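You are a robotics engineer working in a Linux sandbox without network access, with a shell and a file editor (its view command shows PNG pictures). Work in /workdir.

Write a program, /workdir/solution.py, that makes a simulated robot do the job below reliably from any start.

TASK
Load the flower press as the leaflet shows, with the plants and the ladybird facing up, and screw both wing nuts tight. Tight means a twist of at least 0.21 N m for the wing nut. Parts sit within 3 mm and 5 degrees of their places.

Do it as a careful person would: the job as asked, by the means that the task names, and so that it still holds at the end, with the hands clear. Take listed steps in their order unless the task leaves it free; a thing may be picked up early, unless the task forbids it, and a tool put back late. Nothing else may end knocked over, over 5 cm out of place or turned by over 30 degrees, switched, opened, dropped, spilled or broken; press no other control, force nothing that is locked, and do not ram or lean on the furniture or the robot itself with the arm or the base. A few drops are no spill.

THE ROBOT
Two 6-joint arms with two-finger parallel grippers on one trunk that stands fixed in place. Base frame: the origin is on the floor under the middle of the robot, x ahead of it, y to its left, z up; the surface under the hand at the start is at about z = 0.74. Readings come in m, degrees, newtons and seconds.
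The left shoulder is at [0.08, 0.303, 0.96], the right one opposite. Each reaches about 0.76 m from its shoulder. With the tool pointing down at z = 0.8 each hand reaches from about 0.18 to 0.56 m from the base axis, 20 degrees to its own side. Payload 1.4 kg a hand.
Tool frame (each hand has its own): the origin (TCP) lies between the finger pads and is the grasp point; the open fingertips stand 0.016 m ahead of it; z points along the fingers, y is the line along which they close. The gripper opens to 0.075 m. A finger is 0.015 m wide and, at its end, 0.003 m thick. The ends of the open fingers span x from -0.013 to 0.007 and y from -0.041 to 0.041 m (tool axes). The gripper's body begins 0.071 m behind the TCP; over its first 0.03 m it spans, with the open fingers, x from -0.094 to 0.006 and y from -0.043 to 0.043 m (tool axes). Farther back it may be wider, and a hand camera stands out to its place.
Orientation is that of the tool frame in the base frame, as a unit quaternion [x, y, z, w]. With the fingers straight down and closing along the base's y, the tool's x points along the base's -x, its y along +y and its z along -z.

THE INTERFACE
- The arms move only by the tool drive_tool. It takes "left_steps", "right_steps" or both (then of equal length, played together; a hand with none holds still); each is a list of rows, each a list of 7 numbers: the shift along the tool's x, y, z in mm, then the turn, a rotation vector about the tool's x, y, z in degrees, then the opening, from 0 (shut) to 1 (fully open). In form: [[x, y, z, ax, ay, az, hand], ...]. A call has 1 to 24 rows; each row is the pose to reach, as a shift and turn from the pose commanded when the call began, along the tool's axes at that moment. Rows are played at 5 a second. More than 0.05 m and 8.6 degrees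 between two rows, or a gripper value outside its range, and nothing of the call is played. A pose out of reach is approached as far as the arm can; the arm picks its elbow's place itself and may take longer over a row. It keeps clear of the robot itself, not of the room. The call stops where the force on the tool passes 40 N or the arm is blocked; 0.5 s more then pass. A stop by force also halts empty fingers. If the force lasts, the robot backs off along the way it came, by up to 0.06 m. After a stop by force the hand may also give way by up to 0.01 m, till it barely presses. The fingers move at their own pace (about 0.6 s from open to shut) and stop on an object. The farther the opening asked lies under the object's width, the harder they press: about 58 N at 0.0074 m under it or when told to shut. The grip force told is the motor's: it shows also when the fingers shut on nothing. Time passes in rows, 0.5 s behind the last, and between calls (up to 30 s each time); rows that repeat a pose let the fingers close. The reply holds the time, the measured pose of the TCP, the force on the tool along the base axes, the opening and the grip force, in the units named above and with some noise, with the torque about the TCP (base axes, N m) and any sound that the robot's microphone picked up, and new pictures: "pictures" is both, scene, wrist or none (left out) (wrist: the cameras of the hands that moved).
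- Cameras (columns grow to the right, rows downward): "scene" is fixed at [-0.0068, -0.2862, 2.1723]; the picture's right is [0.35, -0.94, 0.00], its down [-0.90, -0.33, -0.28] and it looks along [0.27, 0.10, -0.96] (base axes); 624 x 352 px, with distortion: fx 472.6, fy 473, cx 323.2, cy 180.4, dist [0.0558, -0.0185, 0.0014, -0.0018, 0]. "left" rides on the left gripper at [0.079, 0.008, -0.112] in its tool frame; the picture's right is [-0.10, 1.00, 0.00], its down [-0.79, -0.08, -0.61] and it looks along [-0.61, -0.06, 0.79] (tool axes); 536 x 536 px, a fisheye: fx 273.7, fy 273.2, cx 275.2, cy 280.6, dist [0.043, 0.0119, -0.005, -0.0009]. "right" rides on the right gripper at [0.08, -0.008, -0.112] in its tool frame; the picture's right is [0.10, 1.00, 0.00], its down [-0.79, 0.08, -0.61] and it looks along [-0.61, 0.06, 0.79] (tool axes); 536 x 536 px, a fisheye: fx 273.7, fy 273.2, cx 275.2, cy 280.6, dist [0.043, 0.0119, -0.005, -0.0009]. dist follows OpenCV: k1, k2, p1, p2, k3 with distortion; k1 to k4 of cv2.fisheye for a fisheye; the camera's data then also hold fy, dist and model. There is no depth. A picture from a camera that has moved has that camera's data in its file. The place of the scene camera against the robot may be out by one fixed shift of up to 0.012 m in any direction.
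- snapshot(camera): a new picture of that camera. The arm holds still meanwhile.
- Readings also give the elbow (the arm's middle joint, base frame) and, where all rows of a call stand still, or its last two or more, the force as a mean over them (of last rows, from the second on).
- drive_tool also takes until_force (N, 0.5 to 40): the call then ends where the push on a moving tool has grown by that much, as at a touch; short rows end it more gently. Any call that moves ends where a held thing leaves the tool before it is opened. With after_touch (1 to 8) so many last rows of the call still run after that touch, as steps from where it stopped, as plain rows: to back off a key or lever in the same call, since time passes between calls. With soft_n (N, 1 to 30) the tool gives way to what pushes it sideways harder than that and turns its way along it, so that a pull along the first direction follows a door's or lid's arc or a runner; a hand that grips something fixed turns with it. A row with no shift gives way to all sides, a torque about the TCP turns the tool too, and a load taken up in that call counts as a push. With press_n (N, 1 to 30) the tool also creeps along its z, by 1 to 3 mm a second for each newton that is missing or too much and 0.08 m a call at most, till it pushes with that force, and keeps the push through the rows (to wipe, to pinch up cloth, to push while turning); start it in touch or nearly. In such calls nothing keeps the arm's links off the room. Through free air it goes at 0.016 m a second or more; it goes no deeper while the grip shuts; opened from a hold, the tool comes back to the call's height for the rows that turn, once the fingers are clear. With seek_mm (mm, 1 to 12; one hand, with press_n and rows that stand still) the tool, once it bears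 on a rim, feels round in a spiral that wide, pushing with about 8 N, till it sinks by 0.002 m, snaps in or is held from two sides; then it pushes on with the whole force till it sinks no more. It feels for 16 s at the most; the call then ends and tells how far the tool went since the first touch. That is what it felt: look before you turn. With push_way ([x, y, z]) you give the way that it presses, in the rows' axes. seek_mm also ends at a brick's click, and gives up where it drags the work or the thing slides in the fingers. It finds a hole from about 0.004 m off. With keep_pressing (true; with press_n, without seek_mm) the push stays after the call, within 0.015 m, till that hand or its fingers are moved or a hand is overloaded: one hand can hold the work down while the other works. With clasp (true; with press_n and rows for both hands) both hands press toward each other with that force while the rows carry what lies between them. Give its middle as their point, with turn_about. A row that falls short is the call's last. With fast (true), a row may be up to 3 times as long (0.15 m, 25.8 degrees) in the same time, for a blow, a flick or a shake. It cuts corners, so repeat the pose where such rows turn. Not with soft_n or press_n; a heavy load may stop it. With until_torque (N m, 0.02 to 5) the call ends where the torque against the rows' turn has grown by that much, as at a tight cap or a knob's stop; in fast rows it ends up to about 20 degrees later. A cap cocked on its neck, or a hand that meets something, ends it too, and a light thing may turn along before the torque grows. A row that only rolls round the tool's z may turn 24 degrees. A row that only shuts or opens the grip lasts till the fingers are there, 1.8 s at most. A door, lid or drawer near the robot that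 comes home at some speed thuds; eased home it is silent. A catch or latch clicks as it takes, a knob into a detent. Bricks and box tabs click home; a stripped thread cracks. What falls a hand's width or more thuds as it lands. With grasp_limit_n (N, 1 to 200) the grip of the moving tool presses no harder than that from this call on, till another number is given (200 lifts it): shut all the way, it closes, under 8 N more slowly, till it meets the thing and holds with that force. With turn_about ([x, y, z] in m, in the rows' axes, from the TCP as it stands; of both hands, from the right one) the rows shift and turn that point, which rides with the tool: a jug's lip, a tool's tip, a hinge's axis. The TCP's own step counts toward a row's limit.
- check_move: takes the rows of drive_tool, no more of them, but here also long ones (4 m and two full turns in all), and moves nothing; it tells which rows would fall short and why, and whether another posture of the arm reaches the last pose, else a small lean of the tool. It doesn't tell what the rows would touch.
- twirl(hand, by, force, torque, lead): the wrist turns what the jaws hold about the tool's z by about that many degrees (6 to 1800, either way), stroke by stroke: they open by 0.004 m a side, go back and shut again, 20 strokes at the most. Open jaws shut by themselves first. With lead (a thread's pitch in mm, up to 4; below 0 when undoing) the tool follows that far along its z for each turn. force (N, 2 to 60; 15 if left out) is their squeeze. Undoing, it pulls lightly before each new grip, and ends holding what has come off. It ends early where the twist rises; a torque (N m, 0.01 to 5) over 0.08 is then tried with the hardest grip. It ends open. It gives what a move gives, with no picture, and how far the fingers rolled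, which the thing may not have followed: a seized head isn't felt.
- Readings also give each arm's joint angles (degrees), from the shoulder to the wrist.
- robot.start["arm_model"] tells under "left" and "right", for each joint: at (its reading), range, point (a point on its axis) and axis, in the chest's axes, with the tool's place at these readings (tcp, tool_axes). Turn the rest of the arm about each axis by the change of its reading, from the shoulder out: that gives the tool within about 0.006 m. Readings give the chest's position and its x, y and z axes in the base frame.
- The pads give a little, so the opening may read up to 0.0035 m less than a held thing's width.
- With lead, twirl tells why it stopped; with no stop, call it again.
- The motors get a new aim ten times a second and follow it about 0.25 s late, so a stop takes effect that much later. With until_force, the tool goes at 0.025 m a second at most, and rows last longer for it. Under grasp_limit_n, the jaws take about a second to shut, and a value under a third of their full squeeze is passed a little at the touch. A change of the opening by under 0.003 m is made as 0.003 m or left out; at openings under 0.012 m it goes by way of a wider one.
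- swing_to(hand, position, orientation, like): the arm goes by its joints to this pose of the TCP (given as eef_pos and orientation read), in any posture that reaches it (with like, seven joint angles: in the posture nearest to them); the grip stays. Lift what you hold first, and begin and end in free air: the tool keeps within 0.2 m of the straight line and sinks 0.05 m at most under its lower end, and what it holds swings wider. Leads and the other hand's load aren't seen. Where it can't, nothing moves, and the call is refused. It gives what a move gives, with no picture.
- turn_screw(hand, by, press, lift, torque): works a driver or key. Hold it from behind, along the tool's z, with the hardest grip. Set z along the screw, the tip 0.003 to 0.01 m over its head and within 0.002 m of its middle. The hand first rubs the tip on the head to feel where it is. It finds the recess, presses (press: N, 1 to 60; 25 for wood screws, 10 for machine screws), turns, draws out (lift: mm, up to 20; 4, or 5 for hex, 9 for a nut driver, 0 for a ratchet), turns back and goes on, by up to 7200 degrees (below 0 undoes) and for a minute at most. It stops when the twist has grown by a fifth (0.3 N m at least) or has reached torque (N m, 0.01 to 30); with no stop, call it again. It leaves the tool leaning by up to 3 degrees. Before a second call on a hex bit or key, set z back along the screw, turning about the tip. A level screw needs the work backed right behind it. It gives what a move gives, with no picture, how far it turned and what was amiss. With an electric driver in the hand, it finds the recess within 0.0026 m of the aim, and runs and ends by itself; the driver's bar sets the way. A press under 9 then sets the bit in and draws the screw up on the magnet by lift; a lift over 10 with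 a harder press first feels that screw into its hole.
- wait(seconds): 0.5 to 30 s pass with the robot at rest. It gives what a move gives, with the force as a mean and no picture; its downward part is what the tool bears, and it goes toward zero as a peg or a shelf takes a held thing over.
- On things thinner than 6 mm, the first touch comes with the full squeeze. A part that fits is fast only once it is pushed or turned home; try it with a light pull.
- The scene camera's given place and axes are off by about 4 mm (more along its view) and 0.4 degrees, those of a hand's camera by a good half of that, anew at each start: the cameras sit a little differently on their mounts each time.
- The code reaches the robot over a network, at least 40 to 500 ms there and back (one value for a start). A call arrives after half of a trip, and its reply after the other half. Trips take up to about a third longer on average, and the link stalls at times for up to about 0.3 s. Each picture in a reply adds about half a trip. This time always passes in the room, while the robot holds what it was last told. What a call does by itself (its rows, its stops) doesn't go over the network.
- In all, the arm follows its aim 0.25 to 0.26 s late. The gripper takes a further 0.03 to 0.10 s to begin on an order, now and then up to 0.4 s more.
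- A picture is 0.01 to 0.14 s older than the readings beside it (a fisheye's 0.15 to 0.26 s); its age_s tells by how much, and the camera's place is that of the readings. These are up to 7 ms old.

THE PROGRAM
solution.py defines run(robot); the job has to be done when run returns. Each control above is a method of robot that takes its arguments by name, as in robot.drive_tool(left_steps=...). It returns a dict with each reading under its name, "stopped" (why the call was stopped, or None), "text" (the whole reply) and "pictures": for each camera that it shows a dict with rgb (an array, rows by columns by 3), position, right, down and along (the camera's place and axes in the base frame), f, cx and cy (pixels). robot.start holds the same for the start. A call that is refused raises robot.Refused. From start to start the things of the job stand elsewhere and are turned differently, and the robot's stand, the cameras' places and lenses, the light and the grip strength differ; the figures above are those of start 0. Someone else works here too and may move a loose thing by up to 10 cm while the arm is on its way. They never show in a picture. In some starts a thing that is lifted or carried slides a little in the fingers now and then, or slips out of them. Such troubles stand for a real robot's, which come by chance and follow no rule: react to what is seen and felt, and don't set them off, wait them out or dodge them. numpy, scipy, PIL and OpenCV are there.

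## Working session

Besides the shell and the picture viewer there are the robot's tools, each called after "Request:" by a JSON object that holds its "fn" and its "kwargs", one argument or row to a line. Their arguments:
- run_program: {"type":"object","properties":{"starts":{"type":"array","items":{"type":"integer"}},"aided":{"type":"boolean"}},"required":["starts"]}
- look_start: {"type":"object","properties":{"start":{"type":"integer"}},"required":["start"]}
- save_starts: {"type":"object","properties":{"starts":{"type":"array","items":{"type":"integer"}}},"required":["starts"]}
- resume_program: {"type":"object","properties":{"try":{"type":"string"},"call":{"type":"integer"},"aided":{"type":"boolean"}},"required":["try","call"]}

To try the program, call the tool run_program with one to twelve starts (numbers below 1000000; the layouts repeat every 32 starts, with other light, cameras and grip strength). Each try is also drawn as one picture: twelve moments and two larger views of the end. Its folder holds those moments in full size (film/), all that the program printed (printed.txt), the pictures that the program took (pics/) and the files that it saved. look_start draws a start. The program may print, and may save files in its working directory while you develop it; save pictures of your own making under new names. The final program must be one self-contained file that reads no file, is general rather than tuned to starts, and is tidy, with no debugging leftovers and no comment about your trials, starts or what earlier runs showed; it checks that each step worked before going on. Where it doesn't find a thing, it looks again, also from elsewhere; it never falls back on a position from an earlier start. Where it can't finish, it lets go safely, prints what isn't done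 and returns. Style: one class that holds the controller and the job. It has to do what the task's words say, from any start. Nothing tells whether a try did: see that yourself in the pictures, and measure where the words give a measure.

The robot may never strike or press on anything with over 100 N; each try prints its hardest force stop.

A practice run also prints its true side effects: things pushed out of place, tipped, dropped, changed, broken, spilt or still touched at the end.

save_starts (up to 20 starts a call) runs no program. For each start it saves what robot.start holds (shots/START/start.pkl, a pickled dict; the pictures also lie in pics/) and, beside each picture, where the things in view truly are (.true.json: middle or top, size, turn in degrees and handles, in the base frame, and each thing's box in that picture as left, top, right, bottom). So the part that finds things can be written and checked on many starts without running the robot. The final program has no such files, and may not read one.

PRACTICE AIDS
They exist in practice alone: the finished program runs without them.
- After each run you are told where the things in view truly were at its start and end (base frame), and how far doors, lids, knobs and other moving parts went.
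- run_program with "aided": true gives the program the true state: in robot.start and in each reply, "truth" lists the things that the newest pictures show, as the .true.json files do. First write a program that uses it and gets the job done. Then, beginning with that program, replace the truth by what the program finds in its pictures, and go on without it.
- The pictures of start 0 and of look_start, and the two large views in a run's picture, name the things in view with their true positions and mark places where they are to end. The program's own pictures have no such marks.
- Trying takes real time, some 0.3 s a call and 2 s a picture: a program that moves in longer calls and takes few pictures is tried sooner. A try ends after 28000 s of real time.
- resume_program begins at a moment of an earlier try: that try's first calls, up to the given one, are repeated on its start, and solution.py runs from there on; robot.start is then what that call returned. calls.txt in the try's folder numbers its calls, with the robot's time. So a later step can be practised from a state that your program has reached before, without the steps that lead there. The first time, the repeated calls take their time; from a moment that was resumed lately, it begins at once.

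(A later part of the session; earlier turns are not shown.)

```bash
cd /workdir && cat src/c_control.py
```

```text
# What the pictures calibrate: per joint an offset, a sag per N m, a play and a slowly changing rest;
# the camera's mount; a shift of the whole arm and the most that the elbow yields to it;
# then x, y and heading of each slab that lies still.
OFFSET, SAG, PLAY, DRIFT, MOUNT = (slice(6 * k, 6 * k + 6) for k in range(5))
SHIFT, YIELD, FIRST_SLAB, SLAB_SLOTS = slice(30, 33), 33, 34, 10
DRIFT_SIGMA = 0.1
USUAL_TORQUES = gravity_torques(np.array([0.0, 45, 85, 50, 90, 0]))
# How far a joint lands from its aim when it is made to take a small step.
STEP_SCATTER = np.array([0.07, 0.3, 0.25, 0.18, 0.3, 0.2])


class FlowerPress:
    """The right arm's controller and the job that it does."""

    def __init__(self, robot):
        self.robot = robot
        self.reply = robot.start
        self.joints = read_joints(robot.start)
        self.command = forward(self.joints)
        self.grip = 1.0
        self.slack = np.zeros(6)
        # How far each joint stays behind its command, going down and going up.
        self.lag = np.array([[-0.35, -1.5, -0.8, -0.45, -0.7, -0.45], [0.35, 1.0, 0.7, 0.55, 0.7, 0.6]])
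        picture = robot.start["pictures"]["right"]
        axes = Rotation.from_matrix(np.array([picture["right"], picture["down"], picture["along"]]).T)
        self.told_mount = inverse(self.command) @ pose(axes.as_matrix(), picture["position"])
        sigma = np.r_[1, 2, 3, 3.5, 2, 3.5, 0, 0.15, 0.2, 0.5, 1, 0, 0.1, 0.04, 0.04, 0.06, 0.1, 0.1,
                      [DRIFT_SIGMA] * 6, [0.005] * 3, [0.0015] * 3, [0.005] * 3, 1.2, [0] * 3 * SLAB_SLOTS]
        # The offsets turn the hand but hardly move it in the middle of its range: the shift makes up for them.
        coupling = np.eye(len(sigma))
        middle = backward(pose(DOWN, (0.35, -0.3, 0.9)))
        coupling[SHIFT, OFFSET] = -jacobian(lambda q: forward(q)[:3, 3], middle, 1e-3)[1]
        self.covariance = coupling @ np.diag(sigma ** 2) @ coupling.T
        self.state = np.zeros(len(sigma))
        self.state[SHIFT], self.state[YIELD] = (0, 0, 0.004), 11.5
        self.state[SAG] = 0, 0.15, 0.1, 0.3, 0.3, 0
        self.state[PLAY] = -0.1, -0.03, -0.03, -0.03, -0.08, -0.04
        self.grey = np.array([-0.02, -0.02])
        self.view = None
        self.slabs = []
        self.base = None
        self.stack = []
        self.held = None
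        self.nuts = []
        self.fitted = {}
        self.rests = []
        self.table_corners = ()
        self.leaflet_foot = np.inf
        self.turned = 0
        self.facing = 0
        self.adrift = False
        self.stroke_miss = np.zeros(3)

    # ------------------------------------------------------------ where the hand truly is

    def joint_error(self, q, state):
        return (state[OFFSET] + state[SAG] * (gravity_torques(q) - USUAL_TORQUES)
                + state[PLAY] * self.slack + state[DRIFT])

    @staticmethod
    def arm_shift(T, state, shifted=False):
        """The arm's shift at a pose that has it or not; it fades as the elbow straightens."""
        span, most = arm_span(T), np.radians(state[YIELD]) / 2
        length = np.linalg.norm(span)
        along = state[SHIFT] @ span / length
        half_bend = np.arccos(min(1, length * np.cos(most * shifted) / ARM_LENGTH)) + np.sign(along) * most * shifted
        return state[SHIFT] * np.clip(ARM_LENGTH * most * np.sin(half_bend) / max(abs(along), 1e-6), 0, 1)

    def tool(self, q=None, state=None):
        q = self.joints if q is None else q
        state = self.state if state is None else state
        T = forward(q + self.joint_error(q, state))
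        return shift(*self.arm_shift(T, state)) @ T

    def mount(self, state=None):
        return self.told_mount @ twist((self.state if state is None else state)[MOUNT])

    def camera(self, state=None):
        return self.tool(state=state) @ self.mount(state)

    def joints_for(self, T):
        """The readings at which the tool is truly at T, or None."""
        true = backward(shift(*-self.arm_shift(T, self.state, shifted=True)) @ T)
        if true is None or np.linalg.norm(arm_span(T)) > ARM_LENGTH - 0.001:
            return None
        return true - self.joint_error(true - self.joint_error(true, self.state), self.state)

    def margin(self, T):
        return joint_margin(self.joints_for(T))

    # ------------------------------------------------------------ moving

    def take_reply(self, reply):
        before = self.joints
        self.reply, self.joints = reply, read_joints(reply)
        moved = self.joints - before
        self.slack = np.clip(self.slack + np.where(abs(moved) > 0.06, moved, 0) / 0.15, -1, 1)
        kept = np.exp(-np.linalg.norm(moved) / 40 - 0.02)
        self.state[DRIFT] *= kept
        self.covariance[DRIFT] *= kept
        self.covariance[:, DRIFT] *= kept
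        self.covariance[DRIFT, DRIFT] += np.eye(6) * DRIFT_SIGMA ** 2 * (1 - kept ** 2)

    def play(self, commands, grip=None, picture=False, **options):
        """Plays commanded tool poses as rows; tells whether they all ran."""
        grips = np.broadcast_to(self.grip if grip is None else grip, len(commands))
        self.grip = float(grips[-1])
        for first in range(0, len(commands), 24):
            part = commands[first:first + 24]
            steps = [untwist(inverse(self.command) @ T) for T in part]
            rows = [[*map(float, 1000 * step[3:]), *map(float, np.degrees(step[:3])), float(opening)]
                    for step, opening in zip(steps, grips[first:])]
            wanted = picture and first + 24 >= len(commands)
            self.take_reply(self.robot.drive_tool(right_steps=rows, pictures="wrist" if wanted else "none", **options))
            self.command = part[-1]
            if self.reply["stopped"]:
                self.command, self.adrift = forward(self.joints), True
                return False
        return True

    def resume_command(self):
        """After a stop the commanded pose is known only roughly: names it anew, in free air."""
        T = self.command @ shift(z=-0.005)
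        try:
            self.take_reply(self.robot.swing_to(hand="right", position=T[:3, 3].tolist(),
                                                orientation=Rotation.from_matrix(T[:3, :3]).as_quat().tolist()))
        except self.robot.Refused:
            return
        self.command, self.adrift = T, bool(self.reply["stopped"])

    def path(self, start, end, step):
        """Joint waypoints: a straight line over short ways, else a swing at evenly changing height."""
        a, b = forward(start)[:3, 3], forward(end)[:3, 3]
        distance = np.linalg.norm(b - a)
        count = int(np.ceil(max(distance / step, abs(end - start).max() / min(5.0, 400 * step), 1)))
        waypoints = []
        for share in np.arange(1, count) / count:
            q = start + share * (end - start)
            T = forward(q)
            axes = slice(0, 3) if distance < 0.15 else slice(2, 3)
            T[axes, 3] = (a + share * (b - a))[axes]
            straight = backward(T)
            waypoints.append(straight if joint_margin(straight) > 0 and abs(straight - q).max() < 30 else q)
        return waypoints + [end]

    def pressing(self, q, force):
        """How far the commands must lie beyond joint angles q for the fingertips to press down with a force."""
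        slope = jacobian(lambda q: transform(forward(q), [-0.005, 0, FINGERTIP])[2:], q, 1e-3)[1][0]
        return -force * np.degrees(slope) / STIFFNESS

    def follow(self, waypoints, rest=3, learn=True, press=0.0, **options):
        """Drives through joint waypoints, each joint's command leading it by what friction and pressing take."""
        steps = np.diff([self.joints, *waypoints], axis=0)
        lean, commands, last = np.zeros(6), [], self.command
        for q, step, force in zip(waypoints, steps, np.broadcast_to(press, len(steps))):
            lean = np.clip(lean + step / 0.08, -1, 1)
            aim = q + self.lag.mean(0) + lean * (self.lag[1] - self.lag[0]) / 2 + (force and self.pressing(q, force))
            aim = np.clip(aim, JOINT_LOW - [0, 0, 4, 0, 0, 0], JOINT_HIGH)
            gap = untwist(inverse(last) @ forward(aim))
            longest_turn = 20 if options.get("fast") else 8.5
            parts = int(max(np.linalg.norm(gap[3:]) / 0.045, np.degrees(np.linalg.norm(gap[:3])) / longest_turn)) + 1
            commands += [last @ twist(gap * k / parts) for k in range(1, parts + 1)]
            last = commands[-1]
        done = self.play(commands + [last] * rest, **options)
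        if done and learn and rest >= 3 and not np.any(press):
            for j in np.flatnonzero((abs(lean) == 1) & (abs(steps[-3:].sum(0)) > 0.4)):
                way = int(lean[j] > 0)
                self.lag[way, j] += 0.25 * np.clip(aim[j] - self.joints[j] - self.lag[way, j], -0.8, 0.8)
        return done

    def move(self, *targets, step=0.025, **options):
        """Moves the tool through true poses, step metres a row."""
        waypoints = [self.joints]
        for T in targets:
            q = self.joints_for(T)
            if joint_margin(q) < 0:
                raise RuntimeError("a place is out of the hand's reach")
            waypoints += self.path(waypoints[-1], q, step)
        return self.follow(waypoints[1:], **options)

    def best_step(self, misfit):
        """The step of the fewest joints that removes a misfit of the tool's pose, and that misfit's size.

        Joints stick and then jump, so each one that moves brings an error of its own.
        """
        error, J = jacobian(lambda q: misfit(self.tool(q)), self.joints, 1e-3)
        best, cost = np.zeros(6), np.inf
        for chosen in itertools.product((False, True), repeat=6):
            A = J * chosen
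            step = -np.linalg.solve(A.T @ A + 0.02 * np.eye(6), A.T @ error)
            expected = ((error + A @ step) ** 2).sum() + ((A * STEP_SCATTER) ** 2).sum() * 0.3 + 0.02 * step @ step
            if any(chosen) and expected < cost and joint_margin(self.joints + step) > 0:
                best, cost = step, expected
        return best, np.linalg.norm(error)

    def settle(self, misfit, tries=8):
        """Nudges the joints until misfit, a vector in units of its tolerances, is under 1."""
        urge = np.zeros(6)
        for _ in range(tries):
            step, size = self.best_step(misfit)
            if size < 1:
                return True
            before = self.joints
            urge = np.where(urge * step > 0, urge, 0)
            self.follow([self.joints + step + urge], learn=False)
            stuck = (step != 0) & (abs(self.joints - before) < 0.3 * abs(step))
            urge = np.where(stuck, urge + 0.2 * np.sign(step), 0)
        return np.linalg.norm(misfit(self.tool())) < 1

    def reach(self, T, across=0.0015, height=0.002, turn=2.0, tries=6, **options):
        """Moves to a true pose and works off what the friction leaves."""
        def misfit(tool):
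            error = untwist(inverse(T) @ tool)
            return np.r_[np.degrees(error[:3]) / turn, (tool[:3, 3] - T[:3, 3]) / [across, across, height]]

        self.move(T, **options)
        return self.settle(misfit, tries)

    def lower_onto(self, T, across=0.0015, beyond=0.0):
        """Lines up just over T and comes down to it, or a little beyond if the table lets the hand."""
        self.reach(shift(z=0.005) @ T, across, 0.002, 3, step=0.005)
        T = shift(z=-beyond) @ T
        for _ in range(3):
            before = self.tool()[2, 3]
            self.move(T, step=0.002, learn=False)
            if self.tool()[2, 3] < T[2, 3] + 0.0007:
                return
            if self.tool()[2, 3] > before - 0.0003:
                break
        self.follow([self.joints], rest=1)

    def set_grip(self, opening, force=None, rows=4):
        options = {} if force is None else {"grasp_limit_n": force}
        self.play([self.command] * rows, grip=min(1.0, opening / FULL_OPENING), **options)
        return self.reply["right_width"]

    # ------------------------------------------------------------ finding slabs

    def slab_pose(self, slab, state=None):
        x, y, angle = (self.state if state is None else state)[slab.slot:slab.slot + 3]
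        return pose(rot("z", angle) @ slab.lean, (x, y, slab.height))

    def place_slab(self, slab, T, sigma=0.01, turn=6.0):
        """Takes a slab to lie at about T, forgetting what was known of it."""
        if not any(other is slab for other in self.slabs):
            used = [other.slot for other in self.slabs]
            slab.slot = next(k for k in range(FIRST_SLAB, len(self.state), 3) if k not in used)
            self.slabs.append(slab)
        slab.height, slab.lean = T[2, 3], rot("z", -heading(T)) @ T[:3, :3]
        own = slice(slab.slot, slab.slot + 3)
        self.state[own] = T[0, 3], T[1, 3], heading(T)
        self.covariance[own] = 0
        self.covariance[:, own] = 0
        self.covariance[own, own] = np.diag([sigma, sigma, turn]) ** 2

    def forget(self, slab):
        self.slabs = [other for other in self.slabs if other is not slab]

    def expect(self, slab):
        """A slab's expected pose in the camera's frame and that pose's derivative by the state."""
        T = inverse(self.camera()) @ self.slab_pose(slab)
        columns = [*range(FIRST_SLAB), *range(slab.slot, slab.slot + 3)]
        _, J = jacobian(lambda state: untwist(inverse(self.camera(state) @ T) @ self.slab_pose(slab, state)),
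                        self.state, 1e-5, columns)
        return T, J

    def compare(self, slab, fit):
        """How unlikely a fitted pose is for a slab, with the Kalman gain and what it applies to."""
        expected, J = self.expect(slab)
        floor = pose_doubt([0.4, 0.4, 0.05], [1.5e-4, 1.5e-4, 3e-4])
        weight = np.linalg.solve(2 * np.eye(6) + fit.information @ floor, fit.information)
        weight = np.linalg.solve(np.eye(6) + weight @ J @ self.covariance @ J.T, weight)
        error = untwist(inverse(expected) @ fit.pose)
        return error @ weight @ error, self.covariance @ J.T @ weight, error, J

    def absorb(self, slab, fit):
        """Learns from a fit; an unlikely one may mean that the slab was moved. A sheet aslant only takes the pose."""
        if not slab.flat:
            self.place_slab(slab, self.view.camera @ fit.pose, 0.003, 2.0)
            return True
        fit.surprise, gain, error, J = self.compare(slab, fit)
        if fit.surprise > 20 and fit.score > 0.85:
            self.place_slab(slab, self.slab_pose(slab), 0.006, 4.0)
            fit.surprise, gain, error, J = self.compare(slab, fit)
        if fit.surprise > 40:
            return False
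        self.state += gain @ error
        self.covariance -= gain @ J @ self.covariance
        self.covariance = (self.covariance + self.covariance.T) / 2
        self.view.camera = self.camera()
        return True

    def fit_slab(self, kind, T, doubt, reaches, below=0.0, facing=0):
        """Fits a slab near the pose T in the camera's frame; None where too little of it shows."""
        view, top = self.view, THICKNESS[kind]
        face = face_colour(view, T, top)
        if face is None:
            return None
        colour = face[0] if np.linalg.norm(face[0] - COLOUR[kind]) < COLOUR_SPREAD else np.array(COLOUR[kind])

        def model(eye, fine):
            edges = slab_outline(eye, -below, top, fine, view.focal[0])
            if fine and kind == "base":
                edges += bolt_outline(eye, -HOLE_X, top) + bolt_outline(eye, HOLE_X, top)
            elif fine and not below:
                edges += hole_outlines(top)
            elif facing and below:
                edges = [np.c_[edge[:, :9], np.maximum(edge[:, 9], 1)] for edge in edges]
            if facing and (fine or below):
                edges += leaf_outlines(top, facing)
            return edges

        fit = fit_edges(view, T, doubt, model, colour_likeness(view, colour), reaches)
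        face = face_colour(view, fit.pose, top)
        if face is None or fit.seen.sum() < 36:
            return None
        inner = fit.seen & (abs(fit.edges[:, 0]) < LENGTH / 2 - 0.005) & (abs(fit.edges[:, 1]) < 0.01)
        fit.inner_score = fit.good[inner].sum() / max(inner.sum(), 14)
        fit.pattern = face[1]
        fit.valid = fit.score > 0.7 and np.linalg.norm(face[0] - COLOUR[kind]) < COLOUR_SPREAD
        return fit

    def measure(self, slab, loosely=False):
        """Fits a slab in the newest picture, starting from where it is expected."""
        T, J = self.expect(slab)
        distance = np.linalg.norm(T[:3, 3])
        if distance > 0.45:
            return None
        doubt = J @ self.covariance @ J.T
        if loosely or not slab.flat:
            doubt += pose_doubt([4, 2, 1], [0.002, 0.002, 0.005])
        pixels = 3 * np.sqrt(doubt[3, 3] + doubt[4, 4] + doubt[2, 2] * 0.007) * self.view.focal[0] / distance
        reaches = [reach for reach in (12, 8, 5) if reach < 2 * pixels] + [3]
        doubt = 4 * doubt + pose_doubt(1.0, 0.001)
        if slab.kind == "base" and self.stack:
            return self.fit_stack(T, doubt, reaches)
        return self.fit_slab(slab.kind, T, doubt, reaches)

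    def stack_height(self):
        return STACK_FOOT + sum(THICKNESS[kind] for kind in self.stack)

    def fit_stack(self, T, doubt, reaches):
        """Fits the loaded press: its top sheet first, then the bolts, on which that sheet has some play."""
        top = self.stack_height()
        lift = shift(z=top - THICKNESS[self.stack[-1]])
        sheet = self.fit_slab(self.stack[-1], T @ lift, doubt, reaches, lift[2, 3], self.facing)
        if sheet is None:
            return None
        lever = np.eye(6)
        lever[3, 1], lever[4, 0] = lift[2, 3], -lift[2, 3]
        play = pose_doubt([0.01, 0.01, 0.4], [0.0006, 0.0006, 0.0001])
        information = lever.T @ np.linalg.solve(np.eye(6) + sheet.information @ play, sheet.information) @ lever

        def model(eye, fine):
            return bolt_outline(eye, -HOLE_X, top) + bolt_outline(eye, HOLE_X, top)

        fit = fit_edges(self.view, sheet.pose @ inverse(lift), np.linalg.inv(information + np.linalg.inv(doubt)),
                        model, None, ())
        fit.information = fit.information + information
        fit.inner_score = sheet.score if self.facing else fit.good.sum() / max(fit.seen.sum(), 14)
        fit.score, fit.pattern, fit.valid, fit.sheet = sheet.score, sheet.pattern, sheet.valid, sheet
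        return fit

    def track(self, slab):
        """Whether the newest picture shows a slab where it is expected; None if that is out of view."""
        fit = slab.fit = self.measure(slab)
        if fit is not None and fit.valid and self.absorb(slab, fit):
            slab.misses = 0
            return True
        slab.misses += fit is not None
        return None if fit is None else False

    def wanted(self, kind):
        """How many slabs of a kind should be lying about."""
        if kind == "base":
            return 1
        return LEAFLET[len(self.stack):].count(kind) - (self.held is not None and self.held.kind == kind)

    def discover(self):
        """Looks in the newest picture for the slabs that aren't known or weren't where they should be."""
        missing = [kind for kind in COLOUR
                   if sum(slab.kind == kind and not slab.misses for slab in self.slabs) < self.wanted(kind)]
        shown = {kind: self.stack[-1] if kind == "base" and self.stack else kind for kind in missing}
        sought = {(shown[kind], self.stack_height() if kind == "base" else STACK_FOOT) for kind in missing}
        for target, height in [(None, STACK_FOOT)] * bool(missing) + sorted(sought):
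            for T, colour in slab_candidates(self.view, COLOUR.get(target), height):
                kinds = [kind for kind in missing if np.linalg.norm(colour - COLOUR[shown[kind]]) < COLOUR_SPREAD
                         and sum(slab.kind == kind and not slab.misses for slab in self.slabs) < self.wanted(kind)]
                taken = any(slab.seen and np.linalg.norm(self.slab_pose(slab)[:2, 3] - T[:2, 3]) < 0.015
                            for slab in self.slabs)
                backwards = self.base is not None and T[:2, 0] @ self.slab_pose(self.base)[:2, 0] < 0
                if kinds and not taken:
                    self.identify(T @ pose(rot("z", 180 * backwards)), kinds, shown)

    def identify(self, T, kinds, shown):
        """Tells by pattern and by holes or bolts which slab lies at T, and starts tracking it."""
        slab = SimpleNamespace(kind=None, flat=True, seen=True, misses=0)
        options = []
        for kind, turn in itertools.product(kinds, (0, 180) if self.facing else (0,)):
            slab.kind = kind
            self.place_slab(slab, T @ pose(rot("z", turn), (0, 0, 0 if kind == "base" else REST_HEIGHT)), 0.004, 3.0)
            fit = self.measure(slab, loosely=kind != "base")
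            if fit is None or not fit.valid or fit.score < 0.8 or fit.inner_score < 0.6:
                continue
            if shown[kind] in ("daisy", "fern") or (shown[kind] == "ladybird") == (fit.pattern > 0.05):
                merit = fit.score + fit.inner_score + 0.2 * (kind == "base" and bool(self.stack)) - 0.08 * bool(turn)
                options.append((merit, kind, fit))
        if not options:
            self.forget(slab)
            return
        _, slab.kind, slab.fit = max(options, key=lambda option: option[0])
        found = self.view.camera @ slab.fit.pose
        surprises = {}
        for height in (0,) if slab.kind == "base" else (REST_HEIGHT, 0):
            self.place_slab(slab, pose(rot("z", heading(found)), (*found[:2, 3], TABLE + height)), 0.03)
            surprises[height] = self.compare(slab, slab.fit)[0] + 3 * (height == 0 and slab.kind != "base")
        height = min(surprises, key=surprises.get)
        self.place_slab(slab, pose(rot("z", heading(found)), (*found[:2, 3], TABLE + height)), 0.03)
        slab.flat = surprises[height] < 30
        others = [other for other in self.slabs if other is not slab and other.kind == slab.kind]
        twin = any(other.seen and np.linalg.norm(self.slab_pose(other)[:2, 3] - found[:2, 3]) < 0.015 for other in others)
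        if twin or not slab.flat and (slab.kind == "base" or not -0.004 < found[2, 3] - TABLE < 0.05 or tilt(found) > 40):
            self.forget(slab)
            return
        self.absorb(slab, slab.fit)
        if len(others) >= self.wanted(slab.kind):
            self.forget(max(others, key=lambda other: other.misses))
        if slab.kind == "base":
            self.base = slab

    def look(self, search=False):
        """Takes a picture, once the arm is at rest, and measures all that it shows."""
        self.play([self.command] * 2, picture=True)
        self.study(search)

    def study(self, search):
        self.take_view()
        for slab in sorted(self.slabs, key=lambda slab: np.linalg.norm(self.expect(slab)[0][:3, 3])):
            slab.seen = self.track(slab)
        for nut in self.fitted.values():
            if nut.seen:
                found = self.view.camera @ nut.fit.pose
                nut.pose = pose(rot("z", heading(found)), found[:3, 3])
        if search:
            self.discover()
            self.spot_nuts()

    def take_view(self):
        """Prepares the newest picture, and measures and hides what is in the hand or on the bolts."""
        self.view = view = make_view(self.reply["pictures"]["right"], self.mount(), self.reply["right_width"])
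        view.camera = self.camera()
        view.grey = self.grey
        mark_brass(view)
        if self.held is not None:
            self.measure_held_nut() if self.held.kind == "nut" else self.measure_held_sheet()
        for nut in self.fitted.values():
            self.measure_fitted_nut(nut)
        view.grey = self.grey = table_grey(view, self.grey)

    def measure_held_sheet(self):
        """Measures how the sheet in the hand lies before the camera, and hides what it covers."""
        sheet, fits = self.held, []
        slips = [pose(rot("y", pitch), (x, 0, z)) for x in (0, -0.008, 0.008, -0.016, 0.016)
                 for pitch, z in ((0, 0), (0, -0.005), (-7, 0), (7, 0))]
        doubt = pose_doubt([3, 5, 1.5], [0.005, 0.002, 0.005])
        for slip, reaches in itertools.product(slips, ((4,), (12, 8, 5, 3))):
            for facing in (-1, 1) if sheet.kind == "ladybird" else (0,):
                fit = self.fit_slab(sheet.kind, sheet.in_camera @ slip, doubt, reaches, facing=facing)
                fits += [fit] if fit is not None and fit.valid else []
            if any(min(fit.score, fit.inner_score + 0.1) > 0.85 for fit in fits):
                break
        sheet.fit = max(fits, key=lambda fit: fit.score + 0.3 * fit.inner_score, default=None)
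        sheet.seen = sheet.fit is not None
        if sheet.seen:
            sheet.in_camera = sheet.fit.pose
        corners = [(x * LENGTH / 2, y * WIDTH / 2, z) for x in (-1, 1) for y in (-1, 1) for z in (0, THICKNESS[sheet.kind])]
        hide(self.view, transform(sheet.in_camera, corners), 3)
```

```bash
cd /workdir && sed -n 115,145p src/b_vision.py; cat src/d_survey.py
```

```text
def straight_edge(a, b, outward, count, sigma):
    a, b = np.array(a, float), np.array(b, float)
    share = (np.arange(count)[:, None] + 0.5) / count
    along = (b - a) / np.linalg.norm(b - a)
    return np.c_[a + share * (b - a), np.tile([*along, *outward, sigma], (count, 1))]


def round_edge(centre, radius, angles, sigma):
    c, s, zero = np.cos(angles), np.sin(angles), 0 * angles
    return np.c_[centre + radius * np.c_[c, s, zero], -s, c, zero, c, s, zero, zero + sigma]


def slab_outline(eye, bottom, top, fine, focal):
    """Edge points of a slab as seen from eye: rows of point, tangent, outward normal, pixel sigma."""
    corners = np.array([[1, -1], [1, 1], [-1, 1], [-1, -1]]) * [LENGTH / 2, WIDTH / 2]
    edges = []
    for a, b in zip(corners, np.roll(corners, -1, axis=0)):
        length = np.linalg.norm(b - a)
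        along = (b - a) / length
        outward = np.array([along[1], -along[0], 0])
        facing = (eye[:2] - a) @ outward[:2]
        side_pixels = (focal * facing * (top - bottom) / np.hypot(facing, eye[2] - top)
                       / np.linalg.norm(eye - [*(a + b) / 2, top]))
        if facing <= 0:
            levels = [(top, 0.3)]
        elif not fine:
            levels = [(max(bottom, 0), 0.5)]
        elif bottom < 0 and side_pixels < 3.5:
            levels = [(top, 0.3 + side_pixels)]
        elif bottom < 0:
    def watch_pose(self, point, distance, turn=0.0, lean=0.0):
        """A reachable tool pose from which a point shows well clear of the fingers, or None."""
        sight = transform(self.mount(), distance * rot("x", 22)[:, 2])
        for extra, swing in itertools.product((0, 10, 20, 30, 40), (0, 30, -30)):
            R = rot("z", bearing(point) + turn + swing) @ rot("y", -lean - extra) @ DOWN
            T = pose(R, np.asarray(point) - R @ sight)
            if self.margin(T) > 6 and T[2, 3] > TABLE + 0.08 and self.clearance(T, FULL_OPENING, []) > 0:
                return T
        return None

    def park_left_hand(self):
        if self.reply["left_eef_pos"][1] < 0.3:
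            self.take_reply(self.robot.swing_to(hand="left", position=[0.3, 0.36, 0.98], orientation=[0, 1, 0, 0]))

    def watch(self, x, y, distance=0.3, turn=0.0, lean=0.0):
        T = self.watch_pose((x, y, TABLE), distance, turn, lean)
        if T is not None:
            self.travel(T)
            self.look(search=True)

    def search(self, found, *likely):
        """Looks at likely places from several sides, then all over the table, until found() gives something."""
        views = [(*place, distance, turn, 0) for distance, turn in ((0.24, 0), (0.28, 60), (0.28, -60)) for place in likely]
        places = sorted((self.slab_pose(slab)[:2, 3] for slab in self.slabs), key=lambda place: -place[0] - place[1])
        views += [(*place, 0.28, 0, 0) for place in places[::2]]
        closer = [(x, y, 0.24, turn, 0) for x, turn in ((0.3, 0), (0.45, 40), (0.6, -20)) for y in (-0.55, -0.3, -0.05)]
        for view in (*views, *SURVEY, *closer):
            if found():
                break
            self.watch(*view)
        return found()

    def outline_parts(self):
        """Notes where parts have lain: the table surely reaches that far, and the leaflet stands behind them all."""
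        parts = [transform(self.slab_pose(slab), slab_points(2)) for slab in self.slabs]
        parts += [transform(nut.pose, NUT_POINTS) for nut in self.nuts if nut.sure]
        points = np.vstack([np.concatenate(parts)[:, :2], *self.table_corners])
        self.table_corners = points.min(0), points.max(0)
        self.leaflet_foot = points[:, 0].max() + 0.03

    def watch_stretched(self):
        """Looks at the farthest slab with the elbow as straight as can be, which shows the arm's shift."""
        point = max((self.slab_pose(slab)[:3, 3] for slab in self.slabs), key=reach_of)
        views = [self.watch_pose(point, distance, 0, lean) for distance in (0.24, 0.27, 0.3) for lean in (-10, -5)]
        views = [T for T in views if T is not None]
        if views:
            self.travel(min(views, key=lambda T: self.joints_for(T)[2]))
            self.look(search=True)

    def survey(self):
        """Finds the parts, and from them the racks."""
        def all_slabs():
            return all(sum(slab.kind == kind for slab in self.slabs) >= self.wanted(kind) for kind in COLOUR)

        for view in SURVEY[:4]:
            self.watch(*view)
        self.find_slabs("base")
        self.outline_parts()
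        self.watch_stretched()
        self.search(lambda: all_slabs() and sum(nut.sure and not nut.misses for nut in self.nuts) >= 2)
        self.outline_parts()
        self.rests = [self.slab_pose(slab) for slab in self.slabs if slab.height > TABLE + REST_HEIGHT / 2]

    def on_table(self, points, room):
        """Whether points lie so far within the parts' outline, and so surely on the table."""
        (low, high), points = self.table_corners, np.asarray(points)[..., :2]
        return ((points > low + room) & (points < high - room)).all()

    def find_press(self, turn=0.0):
        """Looks at the press from close by, and searches for it if it isn't there."""
        near = self.slab_pose(self.base)[:2, 3]
        self.watch(*near, 0.2, turn)
        if not self.search(lambda: self.base.seen, near):
            raise RuntimeError("the press can't be found")

    def find_slabs(self, kind, *likely):
        slabs = self.search(lambda: [slab for slab in self.slabs if slab.kind == kind and slab.misses < 2], *likely)
        if not slabs:
            raise RuntimeError("the %s can't be found" % NAMES[kind])
        return slabs
```

```bash
cd /workdir && cat src/e_sheets.py
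```

```text
    # ------------------------------------------------------------ keeping clear

    def press_boxes(self):
        T = self.slab_pose(self.base)
        boxes = [(T, LENGTH / 2, WIDTH / 2, TABLE + self.stack_height())]
        for side in (-1, 1):
            radius, top = (WING_SPAN / 2, BOLT_TOP + 0.012) if side in self.fitted else (0.005, BOLT_TOP)
            boxes.append((T @ shift(side * HOLE_X), radius, radius, TABLE + top))
        return boxes

    def obstacles(self, spare=None, racks=True):
        """Boxes round all that stands on the table, but for one thing."""
        boxes = [] if spare is self.base else self.press_boxes()
        for slab in self.slabs:
            if slab is not spare and slab is not self.base:
                boxes.append((self.slab_pose(slab), LENGTH / 2, WIDTH / 2, slab.height + THICKNESS[slab.kind]))
        for T in self.rests * racks:
            boxes += [(T @ shift(x), 0.005, 0.045, TABLE + REST_HEIGHT) for x in (-0.048, 0.048)]
            boxes.append((T, 0.048, 0.045, TABLE + 0.004))
        for nut in self.nuts:
            if nut is not spare and not nut.misses:
                middle = transform(nut.pose, NUT_MIDDLE)
                boxes.append((pose(rot("z", heading(nut.pose)), (*middle[:2], 0)), WING_SPAN / 2, 0.01, middle[2] + 0.009))
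        return boxes

    def clearance(self, T, opening, boxes):
        """How much room the hand has left, after an allowance that grows away from the fingertips."""
        local = hand_points(opening)
        points = transform(T, local)
        room = points[:, 2] - TABLE
        room = np.minimum(room, self.leaflet_foot + 0.65 * room - points[:, 0])
        for box in boxes:
            if np.linalg.norm(box[0][:2, 3] - T[:2, 3]) < 0.28:
                room = np.minimum(room, box_distance(box, points))
        return (room - 0.0005 - 0.06 * (FINGERTIP - local[:, 2])).min()

    def can_reach(self, T, opening, boxes):
        """Whether the hand can come down to T and work there."""
        return (self.margin(T) > 4 and self.margin(shift(z=0.02) @ T) > 1
                and self.clearance(shift(z=0.002) @ T, opening, boxes) > 0)

    def has_room(self, slab, T, room):
        """Whether a slab at T would lie on the table with so much room round it."""
        points = transform(T, slab_points(17, room) + [0, 0, 0.001])
        return (self.on_table(points, -0.015 - room)
                and all(box_distance(box, points).min() > 0 for box in self.obstacles(slab)))

    def table_spots(self, boxes):
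        """Points among the parts that have room round them and are easy to reach, the best first."""
        spots = np.array([(x, y, TABLE) for x in np.arange(0.24, 0.56, 0.02) for y in np.arange(-0.6, -0.03, 0.02)
                          if self.on_table((x, y), 0.015)])
        room = np.min([box_distance(box, spots) for box in boxes], axis=0)
        merit = np.minimum(room, 0.07) - 0.3 * abs(reach_of(spots.T) - 0.36)
        return [spots[k] for k in np.argsort(-merit) if room[k] > 0.03]

    def raised(self, T, height):
        """T lifted by height and, where the arm can't reach that, drawn toward the robot as well."""
        inward = ARM_FOOT - T[:3, 3]
        inward = inward * [1, 1, 0] / np.hypot(*inward[:2])
        for share in np.arange(0, 2, 0.125):
            lifted = shift(*(height * (share * inward + [0, 0, 1]))) @ T
            if self.margin(lifted) > 1:
                break
        return lifted

    def travel(self, T, height=0.085, **options):
        """Goes to T with the TCP at least so high over the table on the way."""
        here = self.tool()
        stops = [self.raised(P, TABLE + height - P[2, 3]) for P in (here, T) if P[2, 3] < TABLE + height - 0.005]
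        stops = [P for P in stops if self.margin(P) > 0]
        if self.adrift:
            if here[2, 3] < TABLE + height - 0.005 and stops:
                self.move(stops.pop(0), learn=False)
            self.resume_command()
        return self.move(*stops, T, rest=4, **options)

    def let_go(self, opening, height=0.03):
        self.set_grip(opening)
        self.held = None
        self.move(self.raised(self.tool(), height), step=0.008, rest=4)

    # ------------------------------------------------------------ sheets

    @staticmethod
    def sheet_grips(depth, rolls):
        """Tool poses in a sheet's frame that pinch its long edges, the plainest first, each with a cost."""
        grips = []
        for flip, along, pitch, roll in itertools.product((0, 180), (0, -0.015, 0.015, -0.03, 0.03),
                                                          (0, -10, 10, -20, 20, -30), rolls):
            R = rot("z", flip) @ rot("x", roll) @ rot("y", pitch) @ DOWN
            tips = np.concatenate([TIP_CORNERS + [0, y, 0] for y in (-WIDTH / 2, WIDTH / 2)]) @ R.T
            position = np.array([along, 0, -depth]) - [*tips[:, :2].mean(0), tips[:, 2].min()]
            grips.append((abs(along) / 0.015 + abs(pitch) / 10 + abs(roll) / 2, pose(R, position)))
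        return sorted(grips, key=lambda grip: grip[0])

    def over_press(self, in_sheet, turned, height, aside=0.0):
        """The tool pose that holds a sheet level over the press."""
        return self.slab_pose(self.base) @ pose(rot("z", turned), (0, aside, height)) @ in_sheet

    def plan_sheet(self, sheet, T):
        """The best grip on a sheet at T that also serves at the press, and which way round it goes on."""
        if abs(T[2, 1]) > 0.07:
            return None
        boxes, best, lowest = self.obstacles(sheet), None, np.inf
        under = T[2, 3] - TABLE - abs(T[2, 1]) * WIDTH / 2
        rolls = (0, -3, 3, -6, 6) if under > 0.01 else (0,)
        for cost, grip in self.sheet_grips(min(0.007 if sheet.kind == "ladybird" else 0.009, under - 0.0002), rolls):
            if cost >= lowest:
                break
            pick = T @ grip
            margin = min(self.margin(pick), self.margin(shift(z=0.015) @ pick) + 2)
            if margin < 4 or self.clearance(shift(z=0.002) @ pick, SHEET_OPENING, boxes) < 0:
                continue
            for turned in (0, 180):
                placing = min(self.margin(self.over_press(grip, turned, z)) for z in (0.015, BOLT_TOP + 0.02))
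                strain = cost + max(0, 12 - margin) / 4 + max(0, 15 - placing) / 3
                total = strain + 8 * (sheet.kind != "card" and turned != self.turned)
                if placing > 4 and total < lowest:
                    best, lowest = SimpleNamespace(grip=grip, turned=turned, strain=strain), total
        return best

    def choose_way_round(self):
        """Picks the way round in which all the printed sheets can best go on, so that they lie alike."""
        costs = {0: 0.0, 180: 0.0}
        for self.turned, sheet in itertools.product(costs, self.slabs):
            if sheet.kind in ("daisy", "fern", "ladybird"):
                T = self.slab_pose(sheet)
                inward = (ARM_FOOT - T[:3, 3]) * [1, 1, 0]
                plan = self.plan_sheet(sheet, shift(*inward * max(0, 1 - 0.52 / np.linalg.norm(inward))) @ T)
                costs[self.turned] += 0 if plan is None else plan.strain + 8 * (plan.turned != self.turned)
        self.turned = min(costs, key=costs.get)

    def pick_sheet(self, sheet, grip):
        """Pinches a sheet by its long edges and lifts it; tells whether it is in the hand."""
        self.travel(self.raised(self.slab_pose(sheet) @ grip, 0.035), grip=SHEET_OPENING / FULL_OPENING)
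        self.look()
        T = self.slab_pose(sheet)
        self.forget(sheet)
        grasp = T @ grip
        if not sheet.seen or self.margin(grasp) < 1:
            return False
        self.reach(self.raised(grasp, 0.016 + abs(T[2, 1]) * WIDTH), 0.003, 0.004, 3, step=0.008)
        if transform(grasp, TIP_CORNERS)[:, 2].min() < TABLE + 0.001 or transform(grip, TIP_CORNERS)[:, 2].min() > -0.002:
            self.lower_onto(grasp, 0.002, 0.002)
        else:
            self.reach(grasp, 0.002, 0.0015, 2, step=0.005)
        if not WIDTH * abs(grip[1, 1]) - 0.004 < self.set_grip(0, SHEET_SQUEEZE, 7) < WIDTH + 0.004:
            self.let_go(SHEET_OPENING, 0.04)
            return False
        sheet.in_camera, self.held = inverse(self.camera()) @ T, sheet
        self.move(self.raised(self.tool(), 0.03), step=0.006, rest=0)
        return True

    def holds_sheet(self):
        return abs(self.reply["right_width"] - WIDTH) < 0.005

    def sight_press(self, sheet, turned, attempt):
        """Measures the press past the held sheet, from farther and farther off if it isn't where it was."""
        in_sheet = inverse(self.mount() @ sheet.in_camera)
        for aside, height in ((0.06, 0.018), (0.07, 0.06), (0.13, 0.11), (0.2, 0.16)):
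            views = [self.raised(self.over_press(in_sheet, turned, BOLT_TOP + 0.018, side * aside), height - 0.018)
                     for side in ((-1) ** attempt, -(-1) ** attempt)]
            if not attempt:
                views.sort(key=lambda T: np.linalg.norm(T[:3, 3] - self.tool()[:3, 3]) - min(self.margin(T), 10))
            for T in views:
                if self.margin(T) < 1:
                    continue
                base = self.base
                self.travel(T)
                self.look(search=True)
                if not self.holds_sheet():
                    return False
                if self.base.seen:
                    return self.base is base or self.sight_press(sheet, turned, attempt)
        return False

    def thread_sheet(self, sheet, turned):
        """Lowers the held sheet over both bolts; tells whether they came through its holes."""
        holes = np.array([(-HOLE_X, 0, 0), (HOLE_X, 0, 0)])

        def target(height):
            return shift(*spiral(attempt)) @ self.over_press(inverse(self.mount() @ sheet.in_camera), turned, height)

        def offsets(tool, height):
            held = self.mount() @ sheet.in_camera
            return transform(tool @ held, holes) - transform(target(height) @ held, holes)

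        def misfit(height):
            return lambda tool: np.r_[(offsets(tool, height) / [0.0009, 0.0009, 0.004]).ravel(),
                                      (tool @ self.mount() @ sheet.in_camera)[2, 1] / 0.05]

        for attempt in range(12):
            if not self.sight_press(sheet, turned, attempt) or self.margin(target(BOLT_TOP + 0.015)) < 1:
                return False
            self.move(target(BOLT_TOP + 0.014), target(BOLT_TOP + 0.005), step=0.006)
            self.look()
            if (not self.holds_sheet() or (attempt > 2 and not sheet.seen)
                    or min(self.margin(target(height)) for height in (self.stack_height(), BOLT_TOP + 0.015)) < 1):
                return False
            if sheet.seen or attempt:
                self.settle(misfit(BOLT_TOP + 0.004))
                for depth in (-0.001, 0.002, 0.005, 0.008):
                    self.move(target(BOLT_TOP - depth), step=0.001, learn=False)
                    if depth < 0:
                        self.settle(misfit(BOLT_TOP - depth), 2)
                    if offsets(self.tool(), BOLT_TOP)[:, 2].max() < -0.004:
                        below = -transform(inverse(self.mount() @ sheet.in_camera), hand_points(WIDTH))[:, 2].min()
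                        self.move(target(self.stack_height() + max(below, 0) + 0.0005), step=0.003, learn=False)
                        return True
            self.move(target(BOLT_TOP + 0.015), step=0.004)
            self.place_slab(self.base, self.slab_pose(self.base), 0.001, 1.0)
        return False

    def sits_on_press(self, kind):
        """Looks whether the press now has this sheet on top, flat and on both bolts."""
        self.stack.append(kind)
        self.place_slab(self.base, self.slab_pose(self.base), 0.003, 2.0)
        self.look()
        for turn in (0, 60):
            if self.base.seen and self.base.fit.inner_score > 0.5:
                return True
            self.watch(*self.slab_pose(self.base)[:2, 3], 0.2, turn)
        if self.base.seen:
            return True
        self.stack.pop()
        return False

    def load_sheet(self, kind):
        likely, failures = [], 0
        for _ in range(20):
            sheet = min(self.find_slabs(kind, *likely), key=lambda slab: slab.flat + self.slab_pose(slab)[1, 3])
            T = self.slab_pose(sheet)
            likely, plan = [T[:2, 3]], self.plan_sheet(sheet, T)
            if (plan is None or plan.strain > 7 or failures % 3 == 2) and self.free_sheet(sheet, plan is None, failures):
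                failures += failures % 3 == 2 or plan is None
            elif plan is None:
                raise RuntimeError("the %s can't be got at" % NAMES[kind])
            elif not self.pick_sheet(sheet, plan.grip):
                failures += bool(sheet.seen)
            elif not self.thread_sheet(sheet, plan.turned) and self.holds_sheet():
                self.put_away()
                likely = [self.tool()[:2, 3]]
                self.find_press()
            else:
                likely = [self.tool()[:2, 3]]
                self.let_go(0.063, 0.04)
                if np.linalg.norm(likely[0] - self.slab_pose(self.base)[:2, 3]) < 0.045 and self.sits_on_press(kind):
                    return
        raise RuntimeError("the %s couldn't be loaded" % NAMES[kind])

    def read_facing(self):
        """Finds which way the ladybird looks, so that the leaves round it can serve as marks."""
        scores = {-1: 0.0, 1: 0.0}
        for turn in (0, 40):
            self.find_press(turn)
            for self.facing in scores:
                fit = self.measure(self.base)
                scores[self.facing] += 0 if fit is None else fit.score
            self.facing = 0
        self.facing = max(scores, key=scores.get)

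    # ------------------------------------------------------------ sheets that can't be pinched where they lie

    def slide_room(self, sheet, T, way):
        """How far a sheet at T can slide along a way without meeting anything or leaving its rack."""
        boxes, outline = self.obstacles(sheet), slab_points(17, 0.004) + [0, 0, 0.001]
        rails = [(a[:2, 3] + b[:2, 3]) / 2 for a in self.rests for b in self.rests
                 if np.linalg.norm(a[:2, 3] - b[:2, 3]) < 0.1]

        def overlap(length):
            points = transform(shift(*length * way) @ T, outline)
            return sum((box_distance(box, points) < 0).sum() for box in boxes)

        def borne(length):
            middle = (T[:3, 3] + length * way)[:2]
            if T[2, 3] < TABLE + REST_HEIGHT / 2:
                return self.on_table(middle, 0)
            return any(np.linalg.norm(middle - rail) < 0.026 for rail in rails)

        length = 0.0
        while length < 0.2 and borne(length + 0.005) and overlap(length + 0.005) <= overlap(0):
            length += 0.005
        return length

    def plan_push(self, sheet, T, way, length, on_top):
        """Where the fingertips begin and end to push a sheet by its edge or drag it by its top, or None.

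        Two fingers keep the sheet straight. Shut ones reach farther, and do for a short way.
        """
        edge = T[:3, 3] + way * (0.012 if on_top else -abs(way @ T[:3, :2]) @ [LENGTH / 2, WIDTH / 2])
        top = transform(self.slab_pose(sheet), transform(inverse(T), edge) + [0, 0, THICKNESS[sheet.kind]])[2]
        aside = np.cross([0, 0, 1], way)
        behind = np.degrees(np.arctan2(-way[1], -way[0]))
        opening = 0.045 if abs(way @ T[:3, 1]) > 0.5 else 0.03
        options = [(opening, min(length, 0.07) if on_top else length, rot("z", behind + flip) @ rot("y", -lean))
                   for lean in range(0, 50, 5) for flip in (0, 180)]
        options += [(0.0, min(length, 0.06), rot("z", bearing(edge)) @ rot("y", -lean) @ rot("z", turn))
                    for lean in range(0, 65, 5) for turn in (0, 45, -45, 75, -75, 90, -90, 105, -105)]
        others, boxes = self.obstacles(sheet), self.obstacles()
        for opening, length, R in options:
            points = hand_points(opening, 25) @ (R @ DOWN).T
            height = max(top - 0.008 * (not on_top), TABLE + 0.0005) - points[:, 2].min()
            low = points[points[:, 2] < max(top - height, points[:, 2].min() + 0.001)]
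            touch = edge - way * (low @ way).max() - aside * (low @ aside).mean()
            start, end = (pose(R @ DOWN, (*(touch + along * way)[:2], height)) for along in (-0.008, length))
            if (min(self.margin(start), self.margin(end), self.margin(shift(z=0.018) @ start) + 3) > 5
                    and self.clearance(shift(z=0.002) @ start, opening, boxes if sheet.flat else others) > 0
                    and all(self.clearance(shift(*share * length * way + [0, 0, 0.002]) @ start, opening, others) > 0
                            for share in (0.3, 0.6, 1.05))):
                return SimpleNamespace(start=start, end=end, opening=opening, press=LIGHT_PRESS * on_top)
        return None

    def plan_slide(self, sheet, all_the_way, on_top=False):
        """The shortest slide that brings a sheet where it can be pinched well, or else the one that helps most."""
        T = self.slab_pose(sheet)
        on_rest = sheet.flat and sheet.height > TABLE + REST_HEIGHT / 2
        T = pose(rot("z", heading(T)), (*T[:2, 3], sheet.height if on_rest else TABLE))
        options = []
        for way in (T[:3, 1], -T[:3, 1]) if on_rest else (T[:3, 1], -T[:3, 1], T[:3, 0], -T[:3, 0]):
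            room = self.slide_room(sheet, T, way)
            for length in np.unique(np.minimum(np.arange(0.025, 0.2, 0.015), room)) if room > 0.012 else ():
                plan = self.plan_sheet(sheet, shift(*way * (length - 0.008)) @ T)
                gain = abs(reach_of(T[:3, 3]) - 0.4) - abs(reach_of(T[:3, 3] + length * way) - 0.4)
                if plan is not None or (gain > 0.01 and not all_the_way):
                    options.append(((40 - 100 * gain if plan is None else plan.strain) + 40 * length, way, length))
                if plan is not None and plan.strain < 2.5:
                    break
        for _, way, length in sorted(options, key=lambda option: option[0])[:8]:
            push = self.plan_push(sheet, T, way, length, on_top)
            if push is not None:
                return partial(self.slide_sheet, sheet, push)
        return None

    def slide_sheet(self, sheet, push):
        planned = self.slab_pose(sheet)
        self.travel(self.raised(push.start, 0.03), grip=push.opening / FULL_OPENING)
        self.look()
        moved = self.slab_pose(sheet)[:3, 3] - planned[:3, 3]
        start, end = shift(*moved[:2]) @ push.start, shift(*moved[:2]) @ push.end
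        if sheet.seen is not False and np.linalg.norm(moved) < 0.01 and self.margin(start) > 1:
            self.reach(self.raised(start, 0.016), 0.003, 0.003, 3, step=0.008)
            self.reach(start, 0.003, 0.0015, 3, 0 if push.press else 3, step=0.005)
            self.move(end, step=0.005, learn=False, press=push.press)
            self.move(shift(*0.005 * (start - end)[:3, 3] / np.linalg.norm((start - end)[:3, 3])) @ end,
                      self.raised(end, 0.03), step=0.006, rest=0)
        self.forget(sheet)
        self.watch(*(planned + end - start)[:2, 3], 0.22)

    def sheet_places(self, sheet):
        """Level poses on the racks and the table where a sheet has room and from which it can be loaded."""
        spots = [pose(rot("z", turn), spot) for spot in self.table_spots(self.obstacles(sheet))
                 for turn in (90, 0, 60, -60, 30, -30)]
        places = []
        for T in self.rests + spots:
            if (len(places) < 6 and all(np.linalg.norm(T[:2, 3] - other[:2, 3]) > 0.04 for other in places)
                    and self.has_room(sheet, T, 0.008)):
                plan = self.plan_sheet(sheet, T)
                places += [T] if plan is not None and plan.strain < 6 else []
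        return places

    def laying_place(self, in_tool, places, boxes):
        """The tool pose that lays a sheet held like this in the first of some places that it can, or None."""
        roll = rot("x", -np.degrees(np.arctan(in_tool[1, 2] / in_tool[1, 1])))
        for goal, flip in itertools.product(places, (0, 180)):
            place = goal @ pose(rot("z", flip) @ roll, (0, 0, abs(roll[2, 1]) * WIDTH / 2)) @ inverse(in_tool)
            place = shift(z=max(0, TABLE - transform(place, TIP_CORNERS)[:, 2].min())) @ place
            if self.margin(place) > 8 and self.can_reach(place, SHEET_OPENING, boxes):
                return place
        return None

    def lay_sheet(self, place):
        if self.travel(self.raised(place, 0.03), 0.11):
            self.lower_onto(place, 0.004)
        self.let_go(SHEET_OPENING)
        self.watch(*self.tool()[:2, 3], 0.22)

    def carry_sheet(self, sheet, grip, place):
        if self.pick_sheet(sheet, grip):
            self.lay_sheet(place)

    def plan_carry(self, sheet, boxes, skip=0):
        """Takes a sheet, however it lies and with any grip that is clear of some boxes, to a better place; or None."""
        T = self.slab_pose(sheet)
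        places = [goal for goal in self.sheet_places(sheet)
                  if np.linalg.norm(goal[:2, 3] - T[:2, 3]) > 0.05 * (sheet.flat or skip > 0)]
        alongs = np.roll((0, 0.02, -0.02, 0.04, -0.04, 0.058, -0.058, 0.072, -0.072), -skip)
        for depth, along, lean, flip in itertools.product((0.008, 0.003, 0), alongs, (0, -15, 15, -30, 30, -42), (0, 180)):
            R = rot("z", heading(T) + flip) @ rot("y", lean) @ DOWN
            point, tips = transform(T, [along, 0, 0]), TIP_CORNERS @ R.T
            low = max(point[2] - abs(T[2, 1]) * WIDTH / 2 - depth, TABLE + 0.0002)
            grasp = pose(R, (*(point - tips.mean(0))[:2], low - tips[:, 2].min()))
            if self.can_reach(grasp, SHEET_OPENING, boxes):
                place = self.laying_place(inverse(grasp) @ T, places, self.obstacles(sheet))
                if place is not None:
                    return partial(self.carry_sheet, sheet, inverse(T) @ grasp, place)
        return None

    def plan_clearing(self, sheet):
        """Sets aside another sheet without which this one could be got at; or None."""
        slabs, T = self.slabs, self.slab_pose(sheet)
        for other in slabs:
            there = self.slab_pose(other)
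            if other is sheet or other is self.base or np.linalg.norm(there[:2, 3] - T[:2, 3]) > 0.13:
                continue
            self.forget(other)
            helps = self.plan_sheet(sheet, T) or self.plan_slide(sheet, True)
            self.slabs = slabs
            plan = helps and self.plan_sheet(other, there)
            if plan:
                places = [goal for goal in self.sheet_places(other) if goal[2, 3] < TABLE + REST_HEIGHT / 2]
                place = self.laying_place(inverse(plan.grip), places, self.obstacles(other))
                if place is not None:
                    return partial(self.carry_sheet, other, plan.grip, place)
        return None

    def free_sheet(self, sheet, needed, failures):
        """Does one thing that makes a sheet easier to pinch, the gentlest that it can; tells whether it could."""
        ways = [partial(self.plan_slide, sheet, True), partial(self.plan_carry, sheet, self.obstacles(sheet), failures)]
        if sheet.flat == (failures % 4 == 3):
            ways.reverse()
        if needed:
            self.outline_parts()
            ways += [partial(self.plan_clearing, sheet), partial(self.plan_slide, sheet, False),
                     partial(self.plan_slide, sheet, False, True),
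                     partial(self.plan_carry, sheet, self.press_boxes(), failures)]
        for way in ways:
            action = way()
            if action is not None:
                action()
                return True
        return False
```

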